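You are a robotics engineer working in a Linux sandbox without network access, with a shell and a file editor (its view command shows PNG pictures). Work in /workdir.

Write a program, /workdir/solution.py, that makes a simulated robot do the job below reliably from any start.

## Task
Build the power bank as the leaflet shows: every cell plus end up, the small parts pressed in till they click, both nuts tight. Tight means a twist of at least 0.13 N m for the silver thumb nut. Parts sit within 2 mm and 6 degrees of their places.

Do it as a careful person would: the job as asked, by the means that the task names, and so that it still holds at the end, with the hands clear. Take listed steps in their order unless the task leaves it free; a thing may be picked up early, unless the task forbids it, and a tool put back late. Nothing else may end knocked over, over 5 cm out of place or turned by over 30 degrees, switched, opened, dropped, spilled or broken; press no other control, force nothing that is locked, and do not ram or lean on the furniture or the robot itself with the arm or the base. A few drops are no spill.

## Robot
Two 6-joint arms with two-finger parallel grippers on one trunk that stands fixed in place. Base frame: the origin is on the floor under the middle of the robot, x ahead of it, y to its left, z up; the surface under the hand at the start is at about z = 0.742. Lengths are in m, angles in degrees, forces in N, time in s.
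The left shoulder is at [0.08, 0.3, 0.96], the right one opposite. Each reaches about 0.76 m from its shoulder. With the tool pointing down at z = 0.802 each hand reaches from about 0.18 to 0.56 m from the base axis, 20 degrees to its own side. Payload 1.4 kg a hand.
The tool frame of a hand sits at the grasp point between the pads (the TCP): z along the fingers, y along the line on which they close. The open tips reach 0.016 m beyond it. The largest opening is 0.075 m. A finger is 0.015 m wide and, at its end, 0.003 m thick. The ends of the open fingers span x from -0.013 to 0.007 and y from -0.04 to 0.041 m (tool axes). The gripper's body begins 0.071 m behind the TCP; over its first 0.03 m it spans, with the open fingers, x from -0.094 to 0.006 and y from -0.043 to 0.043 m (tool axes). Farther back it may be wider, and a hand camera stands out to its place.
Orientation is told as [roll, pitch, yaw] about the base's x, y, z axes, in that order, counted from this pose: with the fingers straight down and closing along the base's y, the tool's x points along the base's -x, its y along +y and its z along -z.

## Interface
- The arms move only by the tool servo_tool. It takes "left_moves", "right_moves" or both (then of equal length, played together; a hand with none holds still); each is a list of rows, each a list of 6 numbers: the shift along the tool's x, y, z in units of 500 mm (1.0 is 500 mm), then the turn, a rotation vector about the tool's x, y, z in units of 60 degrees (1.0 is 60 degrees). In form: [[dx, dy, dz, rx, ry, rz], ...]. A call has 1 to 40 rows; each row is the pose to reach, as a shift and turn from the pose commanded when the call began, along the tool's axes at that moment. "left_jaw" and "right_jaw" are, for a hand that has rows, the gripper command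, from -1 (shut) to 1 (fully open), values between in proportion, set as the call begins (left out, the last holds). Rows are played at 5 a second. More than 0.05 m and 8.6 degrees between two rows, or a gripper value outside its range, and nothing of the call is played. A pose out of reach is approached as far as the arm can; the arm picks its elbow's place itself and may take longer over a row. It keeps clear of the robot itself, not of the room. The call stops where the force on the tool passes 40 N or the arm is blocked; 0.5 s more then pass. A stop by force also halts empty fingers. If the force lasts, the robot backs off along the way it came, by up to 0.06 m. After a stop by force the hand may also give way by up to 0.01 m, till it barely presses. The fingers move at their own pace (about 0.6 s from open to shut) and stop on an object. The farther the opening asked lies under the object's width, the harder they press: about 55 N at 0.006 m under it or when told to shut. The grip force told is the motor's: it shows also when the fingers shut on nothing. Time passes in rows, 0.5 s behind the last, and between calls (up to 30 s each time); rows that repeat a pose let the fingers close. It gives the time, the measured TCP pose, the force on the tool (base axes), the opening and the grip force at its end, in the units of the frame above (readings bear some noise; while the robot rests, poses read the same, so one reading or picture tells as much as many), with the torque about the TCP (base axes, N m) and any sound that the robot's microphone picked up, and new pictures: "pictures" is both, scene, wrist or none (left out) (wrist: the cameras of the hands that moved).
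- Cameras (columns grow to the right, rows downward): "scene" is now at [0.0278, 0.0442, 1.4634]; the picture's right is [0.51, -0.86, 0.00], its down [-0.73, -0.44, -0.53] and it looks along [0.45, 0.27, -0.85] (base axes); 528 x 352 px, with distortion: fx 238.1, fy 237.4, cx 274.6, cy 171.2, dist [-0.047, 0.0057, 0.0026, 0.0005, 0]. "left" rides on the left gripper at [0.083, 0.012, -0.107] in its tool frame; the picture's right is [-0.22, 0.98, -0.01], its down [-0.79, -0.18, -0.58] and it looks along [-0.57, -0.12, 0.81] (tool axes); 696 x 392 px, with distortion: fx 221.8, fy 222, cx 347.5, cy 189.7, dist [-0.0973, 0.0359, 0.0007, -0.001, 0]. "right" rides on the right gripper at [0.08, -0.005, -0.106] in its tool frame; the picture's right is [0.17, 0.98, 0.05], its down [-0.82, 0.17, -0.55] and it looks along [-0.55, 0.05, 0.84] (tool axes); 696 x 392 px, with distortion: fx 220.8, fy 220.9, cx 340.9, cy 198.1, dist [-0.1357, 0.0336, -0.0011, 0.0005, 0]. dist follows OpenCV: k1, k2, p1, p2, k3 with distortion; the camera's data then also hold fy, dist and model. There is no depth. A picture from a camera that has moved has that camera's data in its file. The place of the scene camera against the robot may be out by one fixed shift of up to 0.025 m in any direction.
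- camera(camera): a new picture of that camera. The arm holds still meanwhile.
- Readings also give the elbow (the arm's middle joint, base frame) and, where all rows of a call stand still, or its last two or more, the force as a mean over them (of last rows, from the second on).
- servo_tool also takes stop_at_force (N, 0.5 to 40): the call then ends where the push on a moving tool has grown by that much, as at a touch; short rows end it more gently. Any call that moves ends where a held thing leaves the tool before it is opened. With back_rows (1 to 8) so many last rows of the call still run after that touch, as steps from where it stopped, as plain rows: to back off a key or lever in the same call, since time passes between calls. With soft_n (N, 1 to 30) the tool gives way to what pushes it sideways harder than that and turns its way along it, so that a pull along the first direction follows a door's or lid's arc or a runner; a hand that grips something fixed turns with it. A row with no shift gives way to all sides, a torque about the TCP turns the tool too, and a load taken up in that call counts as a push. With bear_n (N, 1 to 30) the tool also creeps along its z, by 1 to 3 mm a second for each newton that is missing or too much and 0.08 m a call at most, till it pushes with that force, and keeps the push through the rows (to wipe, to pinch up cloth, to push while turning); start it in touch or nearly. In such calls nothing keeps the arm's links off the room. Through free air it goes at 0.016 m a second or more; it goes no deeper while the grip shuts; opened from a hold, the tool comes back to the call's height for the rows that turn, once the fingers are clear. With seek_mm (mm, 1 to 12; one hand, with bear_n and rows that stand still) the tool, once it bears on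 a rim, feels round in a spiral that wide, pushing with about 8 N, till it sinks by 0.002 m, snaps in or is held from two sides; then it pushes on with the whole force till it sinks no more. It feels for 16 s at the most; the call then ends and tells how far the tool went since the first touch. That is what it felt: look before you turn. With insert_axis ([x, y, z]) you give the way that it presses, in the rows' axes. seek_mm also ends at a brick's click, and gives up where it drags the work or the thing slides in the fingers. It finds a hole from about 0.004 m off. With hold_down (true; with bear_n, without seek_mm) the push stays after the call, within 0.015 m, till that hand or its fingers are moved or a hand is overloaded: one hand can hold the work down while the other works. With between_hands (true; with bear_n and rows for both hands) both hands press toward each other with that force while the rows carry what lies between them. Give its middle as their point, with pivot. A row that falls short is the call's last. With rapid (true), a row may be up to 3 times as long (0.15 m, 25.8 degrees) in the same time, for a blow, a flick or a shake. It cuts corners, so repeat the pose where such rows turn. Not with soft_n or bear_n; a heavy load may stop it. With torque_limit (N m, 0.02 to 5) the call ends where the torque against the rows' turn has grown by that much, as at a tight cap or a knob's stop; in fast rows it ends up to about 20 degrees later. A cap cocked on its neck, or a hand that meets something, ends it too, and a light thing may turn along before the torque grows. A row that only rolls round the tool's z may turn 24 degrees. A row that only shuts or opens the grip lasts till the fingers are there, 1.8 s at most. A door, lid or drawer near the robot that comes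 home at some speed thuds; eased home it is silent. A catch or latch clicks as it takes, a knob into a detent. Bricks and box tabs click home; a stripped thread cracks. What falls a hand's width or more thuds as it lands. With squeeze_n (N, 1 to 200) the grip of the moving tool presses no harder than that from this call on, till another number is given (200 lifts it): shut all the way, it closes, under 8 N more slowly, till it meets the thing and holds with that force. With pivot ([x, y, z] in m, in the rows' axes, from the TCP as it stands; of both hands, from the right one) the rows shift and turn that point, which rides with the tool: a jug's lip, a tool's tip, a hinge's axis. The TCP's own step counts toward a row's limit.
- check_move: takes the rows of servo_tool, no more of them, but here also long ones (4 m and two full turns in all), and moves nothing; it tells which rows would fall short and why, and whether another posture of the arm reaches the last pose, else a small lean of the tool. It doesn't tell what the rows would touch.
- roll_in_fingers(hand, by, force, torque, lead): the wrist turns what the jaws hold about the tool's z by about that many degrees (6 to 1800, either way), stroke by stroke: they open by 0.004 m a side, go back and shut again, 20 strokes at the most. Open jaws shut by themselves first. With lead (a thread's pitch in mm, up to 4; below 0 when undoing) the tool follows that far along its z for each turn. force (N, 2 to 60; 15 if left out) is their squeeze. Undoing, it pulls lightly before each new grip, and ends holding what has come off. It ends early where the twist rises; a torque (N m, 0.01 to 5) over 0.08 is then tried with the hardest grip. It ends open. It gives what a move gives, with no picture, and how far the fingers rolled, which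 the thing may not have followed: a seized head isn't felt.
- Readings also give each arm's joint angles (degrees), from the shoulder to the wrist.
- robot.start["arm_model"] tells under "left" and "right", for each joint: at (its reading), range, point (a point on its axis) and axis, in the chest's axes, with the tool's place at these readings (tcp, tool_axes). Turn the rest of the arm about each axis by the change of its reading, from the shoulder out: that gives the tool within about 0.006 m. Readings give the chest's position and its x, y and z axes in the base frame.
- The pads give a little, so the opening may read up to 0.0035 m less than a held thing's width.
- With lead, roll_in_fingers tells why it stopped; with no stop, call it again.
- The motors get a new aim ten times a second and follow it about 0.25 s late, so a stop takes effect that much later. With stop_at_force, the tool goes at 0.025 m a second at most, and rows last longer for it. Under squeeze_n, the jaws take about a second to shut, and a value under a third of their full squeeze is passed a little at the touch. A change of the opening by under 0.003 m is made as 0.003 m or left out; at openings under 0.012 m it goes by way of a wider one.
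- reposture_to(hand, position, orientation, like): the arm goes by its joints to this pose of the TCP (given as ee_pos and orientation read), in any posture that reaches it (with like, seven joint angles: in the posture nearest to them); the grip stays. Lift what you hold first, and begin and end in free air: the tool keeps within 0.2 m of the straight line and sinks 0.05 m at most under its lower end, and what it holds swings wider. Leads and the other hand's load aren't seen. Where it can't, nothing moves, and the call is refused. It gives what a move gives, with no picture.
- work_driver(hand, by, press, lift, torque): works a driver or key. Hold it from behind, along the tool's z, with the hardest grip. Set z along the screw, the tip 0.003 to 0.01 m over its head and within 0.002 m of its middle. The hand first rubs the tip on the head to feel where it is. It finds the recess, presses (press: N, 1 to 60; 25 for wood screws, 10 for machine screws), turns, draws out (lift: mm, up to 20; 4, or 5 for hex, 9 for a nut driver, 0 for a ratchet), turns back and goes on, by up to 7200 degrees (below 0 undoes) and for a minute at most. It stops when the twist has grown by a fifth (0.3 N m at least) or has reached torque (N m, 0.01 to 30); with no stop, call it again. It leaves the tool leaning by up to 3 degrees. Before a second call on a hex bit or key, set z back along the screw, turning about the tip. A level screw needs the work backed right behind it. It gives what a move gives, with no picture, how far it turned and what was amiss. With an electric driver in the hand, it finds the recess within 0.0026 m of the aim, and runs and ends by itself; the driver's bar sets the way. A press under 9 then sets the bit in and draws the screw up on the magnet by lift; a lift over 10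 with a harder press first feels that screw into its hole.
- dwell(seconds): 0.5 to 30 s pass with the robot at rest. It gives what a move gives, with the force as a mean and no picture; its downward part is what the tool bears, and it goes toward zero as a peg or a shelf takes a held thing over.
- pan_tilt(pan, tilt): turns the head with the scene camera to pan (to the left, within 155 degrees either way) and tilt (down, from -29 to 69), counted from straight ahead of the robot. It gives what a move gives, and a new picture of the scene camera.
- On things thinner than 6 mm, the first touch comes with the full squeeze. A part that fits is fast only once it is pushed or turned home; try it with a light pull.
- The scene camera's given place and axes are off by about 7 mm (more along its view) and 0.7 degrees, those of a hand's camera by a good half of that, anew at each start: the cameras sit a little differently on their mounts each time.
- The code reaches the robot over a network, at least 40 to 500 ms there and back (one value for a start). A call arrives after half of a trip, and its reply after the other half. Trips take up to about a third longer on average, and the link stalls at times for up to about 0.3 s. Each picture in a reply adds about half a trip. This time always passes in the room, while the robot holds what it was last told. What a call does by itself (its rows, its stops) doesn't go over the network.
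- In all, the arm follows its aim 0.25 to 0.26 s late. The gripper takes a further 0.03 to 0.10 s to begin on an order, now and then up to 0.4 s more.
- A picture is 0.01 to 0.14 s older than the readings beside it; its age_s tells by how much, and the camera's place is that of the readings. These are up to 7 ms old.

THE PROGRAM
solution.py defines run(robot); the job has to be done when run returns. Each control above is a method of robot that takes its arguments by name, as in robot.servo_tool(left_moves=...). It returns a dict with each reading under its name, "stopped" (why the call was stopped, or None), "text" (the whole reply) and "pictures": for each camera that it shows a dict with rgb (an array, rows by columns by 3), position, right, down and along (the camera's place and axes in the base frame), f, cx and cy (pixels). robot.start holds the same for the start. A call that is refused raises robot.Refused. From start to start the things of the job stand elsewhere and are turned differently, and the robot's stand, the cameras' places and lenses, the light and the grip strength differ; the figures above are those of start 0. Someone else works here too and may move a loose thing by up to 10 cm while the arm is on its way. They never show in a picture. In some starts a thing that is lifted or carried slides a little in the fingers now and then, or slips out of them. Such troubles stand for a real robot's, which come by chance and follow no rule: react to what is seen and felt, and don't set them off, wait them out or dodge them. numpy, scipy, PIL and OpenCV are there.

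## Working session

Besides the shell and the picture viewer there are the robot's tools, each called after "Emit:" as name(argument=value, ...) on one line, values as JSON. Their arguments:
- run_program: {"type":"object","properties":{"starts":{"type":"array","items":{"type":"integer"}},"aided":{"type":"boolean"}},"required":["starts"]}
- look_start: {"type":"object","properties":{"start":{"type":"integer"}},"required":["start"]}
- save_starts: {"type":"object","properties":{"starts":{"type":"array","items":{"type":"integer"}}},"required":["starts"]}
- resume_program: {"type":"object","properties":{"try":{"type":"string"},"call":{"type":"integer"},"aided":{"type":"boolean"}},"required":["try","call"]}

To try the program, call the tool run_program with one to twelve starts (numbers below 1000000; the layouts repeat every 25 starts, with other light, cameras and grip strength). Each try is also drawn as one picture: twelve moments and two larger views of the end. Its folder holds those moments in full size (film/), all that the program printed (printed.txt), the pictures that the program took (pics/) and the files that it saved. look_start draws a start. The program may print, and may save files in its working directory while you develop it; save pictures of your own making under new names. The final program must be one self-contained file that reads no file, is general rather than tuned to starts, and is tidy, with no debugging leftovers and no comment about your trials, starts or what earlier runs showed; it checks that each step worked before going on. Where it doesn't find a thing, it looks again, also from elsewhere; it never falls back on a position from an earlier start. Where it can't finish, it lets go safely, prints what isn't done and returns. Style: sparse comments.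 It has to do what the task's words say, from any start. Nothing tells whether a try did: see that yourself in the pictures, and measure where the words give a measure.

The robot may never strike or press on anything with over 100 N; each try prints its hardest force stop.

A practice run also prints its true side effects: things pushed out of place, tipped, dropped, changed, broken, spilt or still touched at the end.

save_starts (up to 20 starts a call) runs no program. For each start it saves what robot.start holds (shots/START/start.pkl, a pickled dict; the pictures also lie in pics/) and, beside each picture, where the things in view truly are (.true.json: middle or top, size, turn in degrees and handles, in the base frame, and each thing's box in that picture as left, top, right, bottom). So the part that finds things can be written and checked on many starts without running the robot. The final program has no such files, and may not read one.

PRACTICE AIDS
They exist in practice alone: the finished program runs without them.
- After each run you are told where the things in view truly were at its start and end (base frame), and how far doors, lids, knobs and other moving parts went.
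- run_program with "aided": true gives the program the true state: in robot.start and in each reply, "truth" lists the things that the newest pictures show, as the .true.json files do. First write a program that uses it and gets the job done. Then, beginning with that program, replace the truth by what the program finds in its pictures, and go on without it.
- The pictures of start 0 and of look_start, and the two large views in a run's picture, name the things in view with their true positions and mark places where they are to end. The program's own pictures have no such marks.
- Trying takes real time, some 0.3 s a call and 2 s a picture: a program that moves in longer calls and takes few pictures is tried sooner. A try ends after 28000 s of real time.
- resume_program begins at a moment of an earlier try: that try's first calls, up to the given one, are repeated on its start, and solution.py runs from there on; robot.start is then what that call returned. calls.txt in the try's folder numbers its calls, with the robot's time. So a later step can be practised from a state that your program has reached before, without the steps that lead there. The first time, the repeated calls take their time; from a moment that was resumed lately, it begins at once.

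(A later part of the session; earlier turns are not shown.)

Emit:
run_program(starts=[12,13,14,16,17,18,19,20,21,22,23,24], aided=true)

```text
start 12: the program ran to its end; ended at 103 s after 45 calls; force stops 0; side effects: none; picture: runs/022_start12/film.png
truly, at the start (base frame, m): pink round cell middle [0.402, 0.165, 0.78], turned -95.0 degrees; pink round cell middle [0.438, 0.266, 0.78], turned -54.0 degrees; pink round cell middle [0.472, 0.232, 0.78], turned 102.0 degrees; pink round cell middle [0.369, 0.2, 0.78], turned 26.0 degrees; green round cell middle [0.437, 0.198, 0.78], turned 165.0 degrees; green round cell middle [0.63, 0.086, 0.775], turned 65.0 degrees; green round cell middle [0.404, 0.233, 0.78], turned 18.0 degrees; green round cell middle [0.334, 0.166, 0.78], turned -17.0 degrees; teal case sleeve middle [0.616, 0.164, 0.778], turned 156.0 degrees; yellow contact plate middle [0.648, -0.218, 0.757], turned 94.0 degrees; black top plate middle [0.659, -0.024, 0.757], turned 98.0 degrees; blue charge board middle [0.576, -0.186, 0.757], turned -75.0 degrees; white port block middle [0.444, -0.079, 0.751], turned 91.0 degrees; square lamp chip middle [0.578, -0.324, 0.757], turned -97.0 degrees; silver thumb nut middle [0.633, -0.304, 0.754], turned -162.0 degrees; silver thumb nut middle [0.674, -0.328, 0.754], turned -106.0 degrees
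truly, at the end (base frame, m): pink round cell middle [0.402, 0.165, 0.78], turned -95.0 degrees; pink round cell middle [0.438, 0.266, 0.78], turned -54.0 degrees; pink round cell middle [0.472, 0.232, 0.78], turned 102.0 degrees; pink round cell middle [0.369, 0.2, 0.78], turned 26.0 degrees; green round cell middle [0.437, 0.198, 0.78], turned 165.0 degrees; green round cell middle [0.63, 0.086, 0.775], turned 65.0 degrees; green round cell middle [0.404, 0.233, 0.78], turned 18.0 degrees; green round cell middle [0.334, 0.166, 0.78], turned -17.0 degrees; teal case sleeve middle [0.616, 0.164, 0.778], turned 156.0 degrees; yellow contact plate middle [0.648, -0.218, 0.757], turned 94.0 degrees; black top plate middle [0.659, -0.024, 0.757], turned 98.0 degrees; blue charge board middle [0.576, -0.186, 0.757], turned -75.0 degrees; white port block middle [0.444, -0.079, 0.751], turned 91.0 degrees; square lamp chip middle [0.578, -0.324, 0.757], turned -97.0 degrees; silver thumb nut middle [0.633, -0.304, 0.754], turned -162.0 degrees; silver thumb nut middle [0.674, -0.328, 0.754], turned -106.0 degrees
SAVED s0 call 45

start 13: the program ran to its end; ended at 82 s after 45 calls; force stops 0; side effects: none; picture: runs/022_start13/film.png
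truly, at the start (base frame, m): pink round cell middle [0.555, 0.409, 0.78], turned -142.0 degrees; pink round cell middle [0.552, 0.356, 0.78], turned -157.0 degrees; pink round cell middle [0.351, 0.225, 0.775], turned 169.0 degrees; pink round cell middle [0.495, 0.252, 0.78], turned -30.0 degrees; green round cell middle [0.55, 0.303, 0.78], turned 85.0 degrees; green round cell middle [0.548, 0.25, 0.78], turned 73.0 degrees; green round cell middle [0.501, 0.412, 0.78], turned -107.0 degrees; green round cell middle [0.497, 0.305, 0.78], turned 165.0 degrees; teal case sleeve middle [0.631, 0.297, 0.778], turned 87.0 degrees; yellow contact plate middle [0.564, -0.115, 0.754], turned -81.0 degrees; black top plate middle [0.581, 0.091, 0.755], turned -84.0 degrees; blue charge board middle [0.496, -0.079, 0.754], turned 101.0 degrees; white port block middle [0.662, -0.046, 0.748], turned -173.0 degrees; square lamp chip middle [0.49, -0.222, 0.754], turned -93.0 degrees; silver thumb nut middle [0.336, -0.051, 0.747], turned -148.0 degrees; silver thumb nut middle [0.426, -0.073, 0.751], turned 12.0 degrees
truly, at the end (base frame, m): pink round cell middle [0.555, 0.409, 0.78], turned -142.0 degrees; pink round cell middle [0.552, 0.356, 0.78], turned -157.0 degrees; pink round cell middle [0.351, 0.225, 0.775], turned 169.0 degrees; pink round cell middle [0.495, 0.252, 0.78], turned -30.0 degrees; green round cell middle [0.55, 0.303, 0.78], turned 85.0 degrees; green round cell middle [0.548, 0.25, 0.78], turned 73.0 degrees; green round cell middle [0.501, 0.412, 0.78], turned -107.0 degrees; green round cell middle [0.497, 0.305, 0.78], turned 165.0 degrees; teal case sleeve middle [0.631, 0.297, 0.778], turned 87.0 degrees; yellow contact plate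 middle [0.564, -0.115, 0.754], turned -81.0 degrees; black top plate middle [0.581, 0.091, 0.755], turned -84.0 degrees; blue charge board middle [0.496, -0.079, 0.754], turned 101.0 degrees; white port block middle [0.662, -0.046, 0.748], turned -173.0 degrees; square lamp chip middle [0.49, -0.222, 0.754], turned -93.0 degrees; silver thumb nut middle [0.336, -0.051, 0.747], turned -148.0 degrees; silver thumb nut middle [0.426, -0.073, 0.751], turned 12.0 degrees
SAVED s0 call 45

start 14: the program ran to its end; ended at 103 s after 45 calls; force stops 0; side effects: none; picture: runs/022_start14/film.png
truly, at the start (base frame, m): pink round cell middle [0.581, 0.306, 0.782], turned -80.0 degrees; pink round cell middle [0.564, 0.257, 0.782], turned 29.0 degrees; pink round cell middle [0.597, 0.354, 0.782], turned 14.0 degrees; pink round cell middle [0.532, 0.322, 0.782], turned 13.0 degrees; green round cell middle [0.499, 0.224, 0.782], turned -70.0 degrees; green round cell middle [0.584, 0.17, 0.777], turned 79.0 degrees; green round cell middle [0.378, 0.31, 0.777], turned -77.0 degrees; green round cell middle [0.455, 0.185, 0.777], turned -36.0 degrees; teal case sleeve middle [0.665, 0.334, 0.78], turned 79.0 degrees; yellow contact plate middle [0.575, -0.142, 0.758], turned -120.0 degrees; black top plate middle [0.653, 0.092, 0.757], turned -87.0 degrees; blue charge board middle [0.522, -0.082, 0.758], turned 56.0 degrees; white port block middle [0.387, 0.07, 0.751], turned -172.0 degrees; square lamp chip middle [0.473, -0.218, 0.758], turned 53.0 degrees; silver thumb nut middle [0.415, -0.008, 0.75], turned -80.0 degrees; silver thumb nut middle [0.349, 0.036, 0.75], turned 154.0 degrees
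truly, at the end (base frame, m): pink round cell middle [0.581, 0.306, 0.782], turned -80.0 degrees; pink round cell middle [0.564, 0.257, 0.782], turned 29.0 degrees; pink round cell middle [0.597, 0.354, 0.782], turned 14.0 degrees; pink round cell middle [0.532, 0.322, 0.782], turned 13.0 degrees; green round cell middle [0.499, 0.224, 0.782], turned -70.0 degrees; green round cell middle [0.584, 0.17, 0.777], turned 79.0 degrees; green round cell middle [0.378, 0.31, 0.777], turned -77.0 degrees; green round cell middle [0.455, 0.185, 0.777], turned -36.0 degrees; teal case sleeve middle [0.665, 0.334, 0.78], turned 79.0 degrees; yellow contact plate middle [0.575, -0.142, 0.758], turned -120.0 degrees; black top plate middle [0.653, 0.092, 0.757], turned -87.0 degrees; blue charge board middle [0.522, -0.082, 0.758], turned 56.0 degrees; white port block middle [0.387, 0.07, 0.751], turned -172.0 degrees; square lamp chip middle [0.473, -0.218, 0.758], turned 53.0 degrees; silver thumb nut middle [0.415, -0.008, 0.75], turned -80.0 degrees; silver thumb nut middle [0.349, 0.036, 0.75], turned 154.0 degrees
SAVED s0 call 45

start 16: the program ran to its end; ended at 98 s after 45 calls; force stops 0; side effects: none; picture: runs/022_start16/film.png
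truly, at the start (base frame, m): pink round cell middle [0.501, 0.098, 0.775], turned -27.0 degrees; pink round cell middle [0.502, 0.247, 0.775], turned -107.0 degrees; pink round cell middle [0.486, 0.203, 0.775], turned -59.0 degrees; pink round cell middle [0.531, 0.187, 0.775], turned 167.0 degrees; green round cell middle [0.516, 0.143, 0.775], turned 51.0 degrees; green round cell middle [0.546, 0.232, 0.775], turned -138.0 degrees; green round cell middle [0.456, 0.113, 0.775], turned -51.0 degrees; green round cell middle [0.471, 0.158, 0.775], turned -167.0 degrees; teal case sleeve middle [0.609, 0.086, 0.772], turned -133.0 degrees; yellow contact plate middle [0.469, -0.272, 0.753], turned 43.0 degrees; black top plate middle [0.562, -0.111, 0.753], turned -141.0 degrees; blue charge board middle [0.424, -0.216, 0.753], turned 52.0 degrees; white port block middle [0.251, -0.046, 0.746], turned 122.0 degrees; square lamp chip middle [0.359, -0.33, 0.753], turned -131.0 degrees; silver thumb nut middle [0.573, -0.203, 0.745], turned 57.0 degrees; silver thumb nut middle [0.491, -0.385, 0.745], turned -107.0 degrees
truly, at the end (base frame, m): pink round cell middle [0.501, 0.098, 0.775], turned -27.0 degrees; pink round cell middle [0.502, 0.247, 0.775], turned -107.0 degrees; pink round cell middle [0.486, 0.203, 0.775], turned -59.0 degrees; pink round cell middle [0.531, 0.187, 0.775], turned 167.0 degrees; green round cell middle [0.516, 0.143, 0.775], turned 51.0 degrees; green round cell middle [0.546, 0.232, 0.775], turned -138.0 degrees; green round cell middle [0.456, 0.113, 0.775], turned -51.0 degrees; green round cell middle [0.471, 0.158, 0.775], turned -167.0 degrees; teal case sleeve middle [0.609, 0.086, 0.772], turned -133.0 degrees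; yellow contact plate middle [0.469, -0.272, 0.753], turned 43.0 degrees; black top plate middle [0.562, -0.111, 0.753], turned -141.0 degrees; blue charge board middle [0.424, -0.216, 0.753], turned 52.0 degrees; white port block middle [0.251, -0.046, 0.746], turned 122.0 degrees; square lamp chip middle [0.359, -0.33, 0.753], turned -131.0 degrees; silver thumb nut middle [0.573, -0.203, 0.745], turned 57.0 degrees; silver thumb nut middle [0.491, -0.385, 0.745], turned -107.0 degrees
SAVED s0 call 45

start 17: the program ran to its end; ended at 84 s after 45 calls; force stops 0; side effects: none; picture: runs/022_start17/film.png
truly, at the start (base frame, m): pink round cell middle [0.699, -0.08, 0.772], turned -155.0 degrees; pink round cell middle [0.588, -0.01, 0.777], turned -159.0 degrees; pink round cell middle [0.655, -0.017, 0.777], turned -176.0 degrees; pink round cell middle [0.523, -0.091, 0.772], turned 3.0 degrees; green round cell middle [0.626, 0.02, 0.777], turned -43.0 degrees; green round cell middle [0.485, -0.061, 0.772], turned 107.0 degrees; green round cell middle [0.745, 0.113, 0.772], turned -13.0 degrees; green round cell middle [0.618, -0.047, 0.777], turned 144.0 degrees; teal case sleeve middle [0.447, 0.044, 0.774], turned 177.0 degrees; yellow contact plate middle [0.436, -0.395, 0.756], turned 58.0 degrees; black top plate middle [0.556, -0.244, 0.756], turned -139.0 degrees; blue charge board middle [0.403, -0.321, 0.756], turned 70.0 degrees; white port block middle [0.44, -0.534, 0.748], turned 163.0 degrees; square lamp chip middle [0.312, -0.43, 0.756], turned -104.0 degrees; silver thumb nut middle [0.381, -0.139, 0.747], turned 174.0 degrees; silver thumb nut middle [0.387, -0.215, 0.747], turned 54.0 degrees
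truly, at the end (base frame, m): pink round cell middle [0.699, -0.08, 0.772], turned -155.0 degrees; pink round cell middle [0.588, -0.01, 0.777], turned -159.0 degrees; pink round cell middle [0.655, -0.017, 0.777], turned -176.0 degrees; pink round cell middle [0.523, -0.091, 0.772], turned 3.0 degrees; green round cell middle [0.626, 0.02, 0.777], turned -43.0 degrees; green round cell middle [0.485, -0.061, 0.772], turned 107.0 degrees; green round cell middle [0.745, 0.113, 0.772], turned -13.0 degrees; green round cell middle [0.618, -0.047, 0.777], turned 144.0 degrees; teal case sleeve middle [0.447, 0.044, 0.774], turned 177.0 degrees; yellow contact plate middle [0.436, -0.395, 0.756], turned 58.0 degrees; black top plate middle [0.556, -0.244, 0.756], turned -139.0 degrees; blue charge board middle [0.403, -0.321, 0.756], turned 70.0 degrees; white port block middle [0.44, -0.534, 0.748], turned 163.0 degrees; square lamp chip middle [0.312, -0.43, 0.756], turned -104.0 degrees; silver thumb nut middle [0.381, -0.139, 0.747], turned 174.0 degrees; silver thumb nut middle [0.387, -0.215, 0.747], turned 54.0 degrees
SAVED s0 call 45

start 18: the program ran to its end; ended at 90 s after 45 calls; force stops 0; side effects: none; picture: runs/022_start18/film.png
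truly, at the start (base frame, m): pink round cell middle [0.624, 0.394, 0.781], turned -17.0 degrees; pink round cell middle [0.447, 0.486, 0.786], turned 75.0 degrees; pink round cell middle [0.495, 0.341, 0.786], turned -2.0 degrees; pink round cell middle [0.34, 0.336, 0.781], turned 19.0 degrees; green round cell middle [0.447, 0.437, 0.786], turned -62.0 degrees; green round cell middle [0.495, 0.438, 0.786], turned -52.0 degrees; green round cell middle [0.495, 0.389, 0.786], turned 87.0 degrees; green round cell middle [0.447, 0.389, 0.786], turned 45.0 degrees; teal case sleeve middle [0.314, 0.244, 0.783], turned -70.0 degrees; yellow contact plate middle [0.575, -0.01, 0.763], turned 73.0 degrees; black top plate middle [0.587, 0.259, 0.764], turned 96.0 degrees; blue charge board middle [0.516, 0.034, 0.763], turned 86.0 degrees; white port block middle [0.311, -0.119, 0.757], turned -52.0 degrees; square lamp chip middle [0.469, -0.09, 0.763], turned -136.0 degrees; silver thumb nut middle [0.345, 0.081, 0.756], turned -64.0 degrees; silver thumb nut middle [0.514, -0.06, 0.76], turned -119.0 degrees
truly, at the end (base frame, m): pink round cell middle [0.624, 0.394, 0.781], turned -17.0 degrees; pink round cell middle [0.447, 0.486, 0.786], turned 75.0 degrees; pink round cell middle [0.495, 0.341, 0.786], turned -2.0 degrees; pink round cell middle [0.34, 0.336, 0.781], turned 19.0 degrees; green round cell middle [0.447, 0.437, 0.786], turned -62.0 degrees; green round cell middle [0.495, 0.438, 0.786], turned -52.0 degrees; green round cell middle [0.495, 0.389, 0.786], turned 87.0 degrees; green round cell middle [0.447, 0.389, 0.786], turned 45.0 degrees; teal case sleeve middle [0.314, 0.244, 0.783], turned -70.0 degrees; yellow contact plate middle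 [0.575, -0.01, 0.763], turned 73.0 degrees; black top plate middle [0.587, 0.259, 0.764], turned 96.0 degrees; blue charge board middle [0.516, 0.034, 0.763], turned 86.0 degrees; white port block middle [0.311, -0.119, 0.757], turned -52.0 degrees; square lamp chip middle [0.469, -0.09, 0.763], turned -136.0 degrees; silver thumb nut middle [0.345, 0.081, 0.756], turned -64.0 degrees; silver thumb nut middle [0.514, -0.06, 0.76], turned -119.0 degrees
SAVED s0 call 45

start 19: the program ran to its end; ended at 82 s after 45 calls; force stops 0; side effects: none; picture: runs/022_start19/film.png
truly, at the start (base frame, m): pink round cell middle [0.573, 0.448, 0.763], turned 47.0 degrees; pink round cell middle [0.387, 0.525, 0.768], turned 100.0 degrees; pink round cell middle [0.397, 0.478, 0.768], turned 87.0 degrees; pink round cell middle [0.554, 0.355, 0.763], turned 158.0 degrees; green round cell middle [0.443, 0.489, 0.768], turned 23.0 degrees; green round cell middle [0.454, 0.442, 0.768], turned -125.0 degrees; green round cell middle [0.464, 0.396, 0.768], turned -146.0 degrees; green round cell middle [0.407, 0.432, 0.768], turned 60.0 degrees; teal case sleeve middle [0.321, 0.302, 0.766], turned 98.0 degrees; yellow contact plate middle [0.617, 0.058, 0.747], turned 104.0 degrees; black top plate middle [0.588, 0.242, 0.747], turned -75.0 degrees; blue charge board middle [0.55, 0.077, 0.747], turned -73.0 degrees; white port block middle [0.691, 0.053, 0.741], turned 101.0 degrees; square lamp chip middle [0.561, -0.061, 0.747], turned 64.0 degrees; silver thumb nut middle [0.393, 0.189, 0.739], turned -169.0 degrees; silver thumb nut middle [0.413, 0.08, 0.739], turned 23.0 degrees
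truly, at the end (base frame, m): pink round cell middle [0.573, 0.448, 0.763], turned 47.0 degrees; pink round cell middle [0.387, 0.525, 0.768], turned 100.0 degrees; pink round cell middle [0.397, 0.478, 0.768], turned 87.0 degrees; pink round cell middle [0.554, 0.355, 0.763], turned 158.0 degrees; green round cell middle [0.443, 0.489, 0.768], turned 23.0 degrees; green round cell middle [0.454, 0.442, 0.768], turned -125.0 degrees; green round cell middle [0.464, 0.396, 0.768], turned -146.0 degrees; green round cell middle [0.407, 0.432, 0.768], turned 60.0 degrees; teal case sleeve middle [0.321, 0.302, 0.766], turned 98.0 degrees; yellow contact plate middle [0.617, 0.058, 0.747], turned 104.0 degrees; black top plate middle [0.588, 0.242, 0.747], turned -75.0 degrees; blue charge board middle [0.55, 0.077, 0.747], turned -73.0 degrees; white port block middle [0.691, 0.053, 0.741], turned 101.0 degrees; square lamp chip middle [0.561, -0.061, 0.747], turned 64.0 degrees; silver thumb nut middle [0.393, 0.189, 0.739], turned -169.0 degrees; silver thumb nut middle [0.413, 0.08, 0.739], turned 23.0 degrees
SAVED s0 call 45

start 20: the program ran to its end; ended at 85 s after 45 calls; force stops 0; side effects: none; picture: runs/022_start20/film.png
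truly, at the start (base frame, m): pink round cell middle [0.566, 0.239, 0.771], turned 180.0 degrees; pink round cell middle [0.569, 0.192, 0.771], turned 22.0 degrees; pink round cell middle [0.519, 0.236, 0.771], turned 2.0 degrees; pink round cell middle [0.455, 0.035, 0.766], turned -163.0 degrees; green round cell middle [0.563, 0.286, 0.771], turned -138.0 degrees; green round cell middle [0.591, 0.082, 0.766], turned 84.0 degrees; green round cell middle [0.602, 0.364, 0.766], turned -139.0 degrees; green round cell middle [0.522, 0.189, 0.771], turned 98.0 degrees; teal case sleeve middle [0.509, 0.395, 0.769], turned -100.0 degrees; yellow contact plate middle [0.652, -0.182, 0.75], turned 78.0 degrees; black top plate middle [0.656, 0.049, 0.75], turned 77.0 degrees; blue charge board middle [0.575, -0.156, 0.75], turned 101.0 degrees; white port block middle [0.501, -0.151, 0.747], turned 33.0 degrees; silver thumb nut middle [0.684, -0.267, 0.746], turned -163.0 degrees; silver thumb nut middle [0.377, -0.152, 0.742], turned 84.0 degrees; white lamp dome middle [0.434, -0.231, 0.744], turned -178.0 degrees
truly, at the end (base frame, m): pink round cell middle [0.566, 0.239, 0.771], turned 180.0 degrees; pink round cell middle [0.569, 0.192, 0.771], turned 22.0 degrees; pink round cell middle [0.519, 0.236, 0.771], turned 2.0 degrees; pink round cell middle [0.455, 0.035, 0.766], turned -163.0 degrees; green round cell middle [0.563, 0.286, 0.771], turned -138.0 degrees; green round cell middle [0.591, 0.082, 0.766], turned 84.0 degrees; green round cell middle [0.602, 0.364, 0.766], turned -139.0 degrees; green round cell middle [0.522, 0.189, 0.771], turned 98.0 degrees; teal case sleeve middle [0.509, 0.395, 0.769], turned -100.0 degrees; yellow contact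 plate middle [0.652, -0.182, 0.75], turned 78.0 degrees; black top plate middle [0.656, 0.049, 0.75], turned 77.0 degrees; blue charge board middle [0.575, -0.156, 0.75], turned 101.0 degrees; white port block middle [0.501, -0.151, 0.747], turned 33.0 degrees; square lamp chip middle [0.598, -0.296, 0.75], turned -86.0 degrees; silver thumb nut middle [0.684, -0.267, 0.746], turned -163.0 degrees; silver thumb nut middle [0.377, -0.152, 0.742], turned 84.0 degrees
SAVED s0 call 45

start 21: the program ran to its end; ended at 93 s after 45 calls; force stops 0; side effects: none; picture: runs/022_start21/film.png
truly, at the start (base frame, m): pink round cell middle [0.468, 0.341, 0.779], turned -150.0 degrees; pink round cell middle [0.346, 0.314, 0.784], turned -44.0 degrees; pink round cell middle [0.294, 0.307, 0.784], turned -15.0 degrees; pink round cell middle [0.287, 0.359, 0.784], turned -159.0 degrees; green round cell middle [0.55, 0.364, 0.779], turned 139.0 degrees; green round cell middle [0.301, 0.256, 0.784], turned 170.0 degrees; green round cell middle [0.352, 0.263, 0.784], turned -123.0 degrees; green round cell middle [0.28, 0.41, 0.784], turned -94.0 degrees; teal case sleeve middle [0.563, 0.49, 0.782], turned -121.0 degrees; yellow contact plate middle [0.615, -0.015, 0.76], turned -83.0 degrees; black top plate middle [0.605, 0.169, 0.76], turned 85.0 degrees; blue charge board middle [0.547, 0.011, 0.76], turned -75.0 degrees; white port block middle [0.297, -0.051, 0.753], turned 43.0 degrees; square lamp chip middle [0.539, -0.122, 0.76], turned 77.0 degrees; silver thumb nut middle [0.4, 0.118, 0.752], turned -87.0 degrees; silver thumb nut middle [0.371, 0.192, 0.752], turned -10.0 degrees
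truly, at the end (base frame, m): pink round cell middle [0.468, 0.341, 0.779], turned -150.0 degrees; pink round cell middle [0.346, 0.314, 0.784], turned -44.0 degrees; pink round cell middle [0.294, 0.307, 0.784], turned -15.0 degrees; pink round cell middle [0.287, 0.359, 0.784], turned -159.0 degrees; green round cell middle [0.55, 0.364, 0.779], turned 139.0 degrees; green round cell middle [0.301, 0.256, 0.784], turned 170.0 degrees; green round cell middle [0.352, 0.263, 0.784], turned -123.0 degrees; green round cell middle [0.28, 0.41, 0.784], turned -94.0 degrees; teal case sleeve middle [0.563, 0.49, 0.782], turned -121.0 degrees; yellow contact plate middle [0.615, -0.015, 0.76], turned -83.0 degrees; black top plate middle [0.605, 0.169, 0.76], turned 85.0 degrees; blue charge board middle [0.547, 0.011, 0.76], turned -75.0 degrees; white port block middle [0.297, -0.051, 0.753], turned 43.0 degrees; square lamp chip middle [0.539, -0.122, 0.76], turned 77.0 degrees; silver thumb nut middle [0.4, 0.118, 0.752], turned -87.0 degrees; silver thumb nut middle [0.371, 0.192, 0.752], turned -10.0 degrees
SAVED s0 call 45

start 22: the program ran to its end; ended at 83 s after 45 calls; force stops 0; side effects: none; picture: runs/022_start22/film.png
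truly, at the start (base frame, m): pink round cell middle [0.66, 0.33, 0.771], turned 110.0 degrees; pink round cell middle [0.467, 0.235, 0.777], turned -125.0 degrees; pink round cell middle [0.493, 0.282, 0.777], turned 165.0 degrees; pink round cell middle [0.363, 0.131, 0.771], turned -22.0 degrees; green round cell middle [0.539, 0.256, 0.777], turned 59.0 degrees; green round cell middle [0.572, 0.176, 0.771], turned 151.0 degrees; green round cell middle [0.338, 0.341, 0.771], turned -3.0 degrees; green round cell middle [0.513, 0.209, 0.777], turned -124.0 degrees; teal case sleeve middle [0.651, 0.232, 0.774], turned 53.0 degrees; yellow contact plate middle [0.517, -0.185, 0.75], turned -110.0 degrees; black top plate middle [0.616, 0.057, 0.752], turned -96.0 degrees; blue charge board middle [0.468, -0.131, 0.75], turned -104.0 degrees; white port block middle [0.385, -0.015, 0.745], turned -44.0 degrees; square lamp chip middle [0.416, -0.248, 0.75], turned -143.0 degrees; silver thumb nut middle [0.439, -0.12, 0.747], turned -68.0 degrees; silver thumb nut middle [0.306, -0.237, 0.744], turned -47.0 degrees
truly, at the end (base frame, m): pink round cell middle [0.66, 0.33, 0.771], turned 110.0 degrees; pink round cell middle [0.467, 0.235, 0.777], turned -125.0 degrees; pink round cell middle [0.493, 0.282, 0.777], turned 165.0 degrees; pink round cell middle [0.363, 0.131, 0.771], turned -22.0 degrees; green round cell middle [0.539, 0.256, 0.777], turned 59.0 degrees; green round cell middle [0.572, 0.176, 0.771], turned 151.0 degrees; green round cell middle [0.338, 0.341, 0.771], turned -3.0 degrees; green round cell middle [0.513, 0.209, 0.777], turned -124.0 degrees; teal case sleeve middle [0.651, 0.232, 0.774], turned 53.0 degrees; yellow contact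 plate middle [0.517, -0.185, 0.75], turned -110.0 degrees; black top plate middle [0.616, 0.057, 0.752], turned -96.0 degrees; blue charge board middle [0.468, -0.131, 0.75], turned -104.0 degrees; white port block middle [0.385, -0.015, 0.745], turned -44.0 degrees; square lamp chip middle [0.416, -0.248, 0.75], turned -143.0 degrees; silver thumb nut middle [0.439, -0.12, 0.747], turned -68.0 degrees; silver thumb nut middle [0.306, -0.237, 0.744], turned -47.0 degrees
SAVED s0 call 45

start 23: the program ran to its end; ended at 79 s after 45 calls; force stops 0; side effects: none; picture: runs/022_start23/film.png
truly, at the start (base frame, m): pink round cell middle [0.457, 0.419, 0.781], turned -36.0 degrees; pink round cell middle [0.502, 0.436, 0.781], turned -38.0 degrees; pink round cell middle [0.474, 0.373, 0.781], turned -105.0 degrees; pink round cell middle [0.537, 0.345, 0.781], turned -87.0 degrees; green round cell middle [0.509, 0.282, 0.781], turned 118.0 degrees; green round cell middle [0.451, 0.209, 0.777], turned 60.0 degrees; green round cell middle [0.52, 0.391, 0.781], turned -79.0 degrees; green round cell middle [0.357, 0.238, 0.777], turned -91.0 degrees; teal case sleeve middle [0.661, 0.301, 0.779], turned -100.0 degrees; yellow contact plate middle [0.639, -0.079, 0.759], turned -69.0 degrees; black top plate middle [0.681, 0.142, 0.758], turned 75.0 degrees; blue charge board middle [0.571, -0.051, 0.759], turned 115.0 degrees; white port block middle [0.438, 0.088, 0.752], turned -24.0 degrees; square lamp chip middle [0.573, -0.191, 0.759], turned -64.0 degrees; silver thumb nut middle [0.473, -0.01, 0.751], turned 171.0 degrees; white lamp dome middle [0.444, -0.241, 0.754], turned -45.0 degrees
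truly, at the end (base frame, m): pink round cell middle [0.457, 0.419, 0.781], turned -36.0 degrees; pink round cell middle [0.502, 0.436, 0.781], turned -38.0 degrees; pink round cell middle [0.474, 0.373, 0.781], turned -105.0 degrees; pink round cell middle [0.537, 0.345, 0.781], turned -87.0 degrees; green round cell middle [0.509, 0.282, 0.781], turned 118.0 degrees; green round cell middle [0.451, 0.209, 0.777], turned 60.0 degrees; green round cell middle [0.52, 0.391, 0.781], turned -79.0 degrees; green round cell middle [0.357, 0.238, 0.777], turned -91.0 degrees; teal case sleeve middle [0.661, 0.301, 0.779], turned -100.0 degrees; yellow contact plate middle [0.639, -0.079, 0.759], turned -69.0 degrees; black top plate middle [0.681, 0.142, 0.758], turned 75.0 degrees; blue charge board middle [0.571, -0.051, 0.759], turned 115.0 degrees; white port block middle [0.438, 0.088, 0.752], turned -24.0 degrees; square lamp chip middle [0.573, -0.191, 0.759], turned -64.0 degrees; silver thumb nut middle [0.727, -0.187, 0.751], turned 13.0 degrees; silver thumb nut middle [0.473, -0.01, 0.751], turned 171.0 degrees
SAVED s0 call 45

start 24: the program ran to its end; ended at 95 s after 45 calls; force stops 0; side effects: none; picture: runs/022_start24/film.png
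truly, at the start (base frame, m): pink round cell middle [0.461, 0.275, 0.778], turned -66.0 degrees; pink round cell middle [0.394, 0.231, 0.783], turned 107.0 degrees; pink round cell middle [0.376, 0.185, 0.783], turned -151.0 degrees; pink round cell middle [0.33, 0.203, 0.783], turned -64.0 degrees; green round cell middle [0.607, 0.229, 0.778], turned -158.0 degrees; green round cell middle [0.348, 0.249, 0.783], turned 169.0 degrees; green round cell middle [0.385, 0.34, 0.783], turned 84.0 degrees; green round cell middle [0.366, 0.294, 0.783], turned -75.0 degrees; teal case sleeve middle [0.597, 0.331, 0.78], turned -98.0 degrees; yellow contact plate middle [0.548, -0.162, 0.76], turned 82.0 degrees; black top plate middle [0.564, 0.068, 0.76], turned 66.0 degrees; blue charge board middle [0.481, -0.125, 0.76], turned -88.0 degrees; white port block middle [0.574, -0.047, 0.753], turned 76.0 degrees; square lamp chip middle [0.48, -0.264, 0.76], turned -73.0 degrees; silver thumb nut middle [0.495, -0.218, 0.756], turned 113.0 degrees; silver thumb nut middle [0.389, -0.037, 0.752], turned 25.0 degrees
truly, at the end (base frame, m): pink round cell middle [0.461, 0.275, 0.778], turned -66.0 degrees; pink round cell middle [0.394, 0.231, 0.783], turned 107.0 degrees; pink round cell middle [0.376, 0.185, 0.783], turned -151.0 degrees; pink round cell middle [0.33, 0.203, 0.783], turned -64.0 degrees; green round cell middle [0.607, 0.229, 0.778], turned -158.0 degrees; green round cell middle [0.348, 0.249, 0.783], turned 169.0 degrees; green round cell middle [0.385, 0.34, 0.783], turned 84.0 degrees; green round cell middle [0.366, 0.294, 0.783], turned -75.0 degrees; teal case sleeve middle [0.597, 0.331, 0.78], turned -98.0 degrees; yellow contact plate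 middle [0.548, -0.162, 0.76], turned 82.0 degrees; black top plate middle [0.564, 0.068, 0.76], turned 66.0 degrees; blue charge board middle [0.481, -0.125, 0.76], turned -88.0 degrees; white port block middle [0.574, -0.047, 0.753], turned 76.0 degrees; square lamp chip middle [0.48, -0.264, 0.76], turned -73.0 degrees; silver thumb nut middle [0.495, -0.218, 0.756], turned 113.0 degrees; silver thumb nut middle [0.389, -0.037, 0.752], turned 25.0 degrees
SAVED s0 call 45
```

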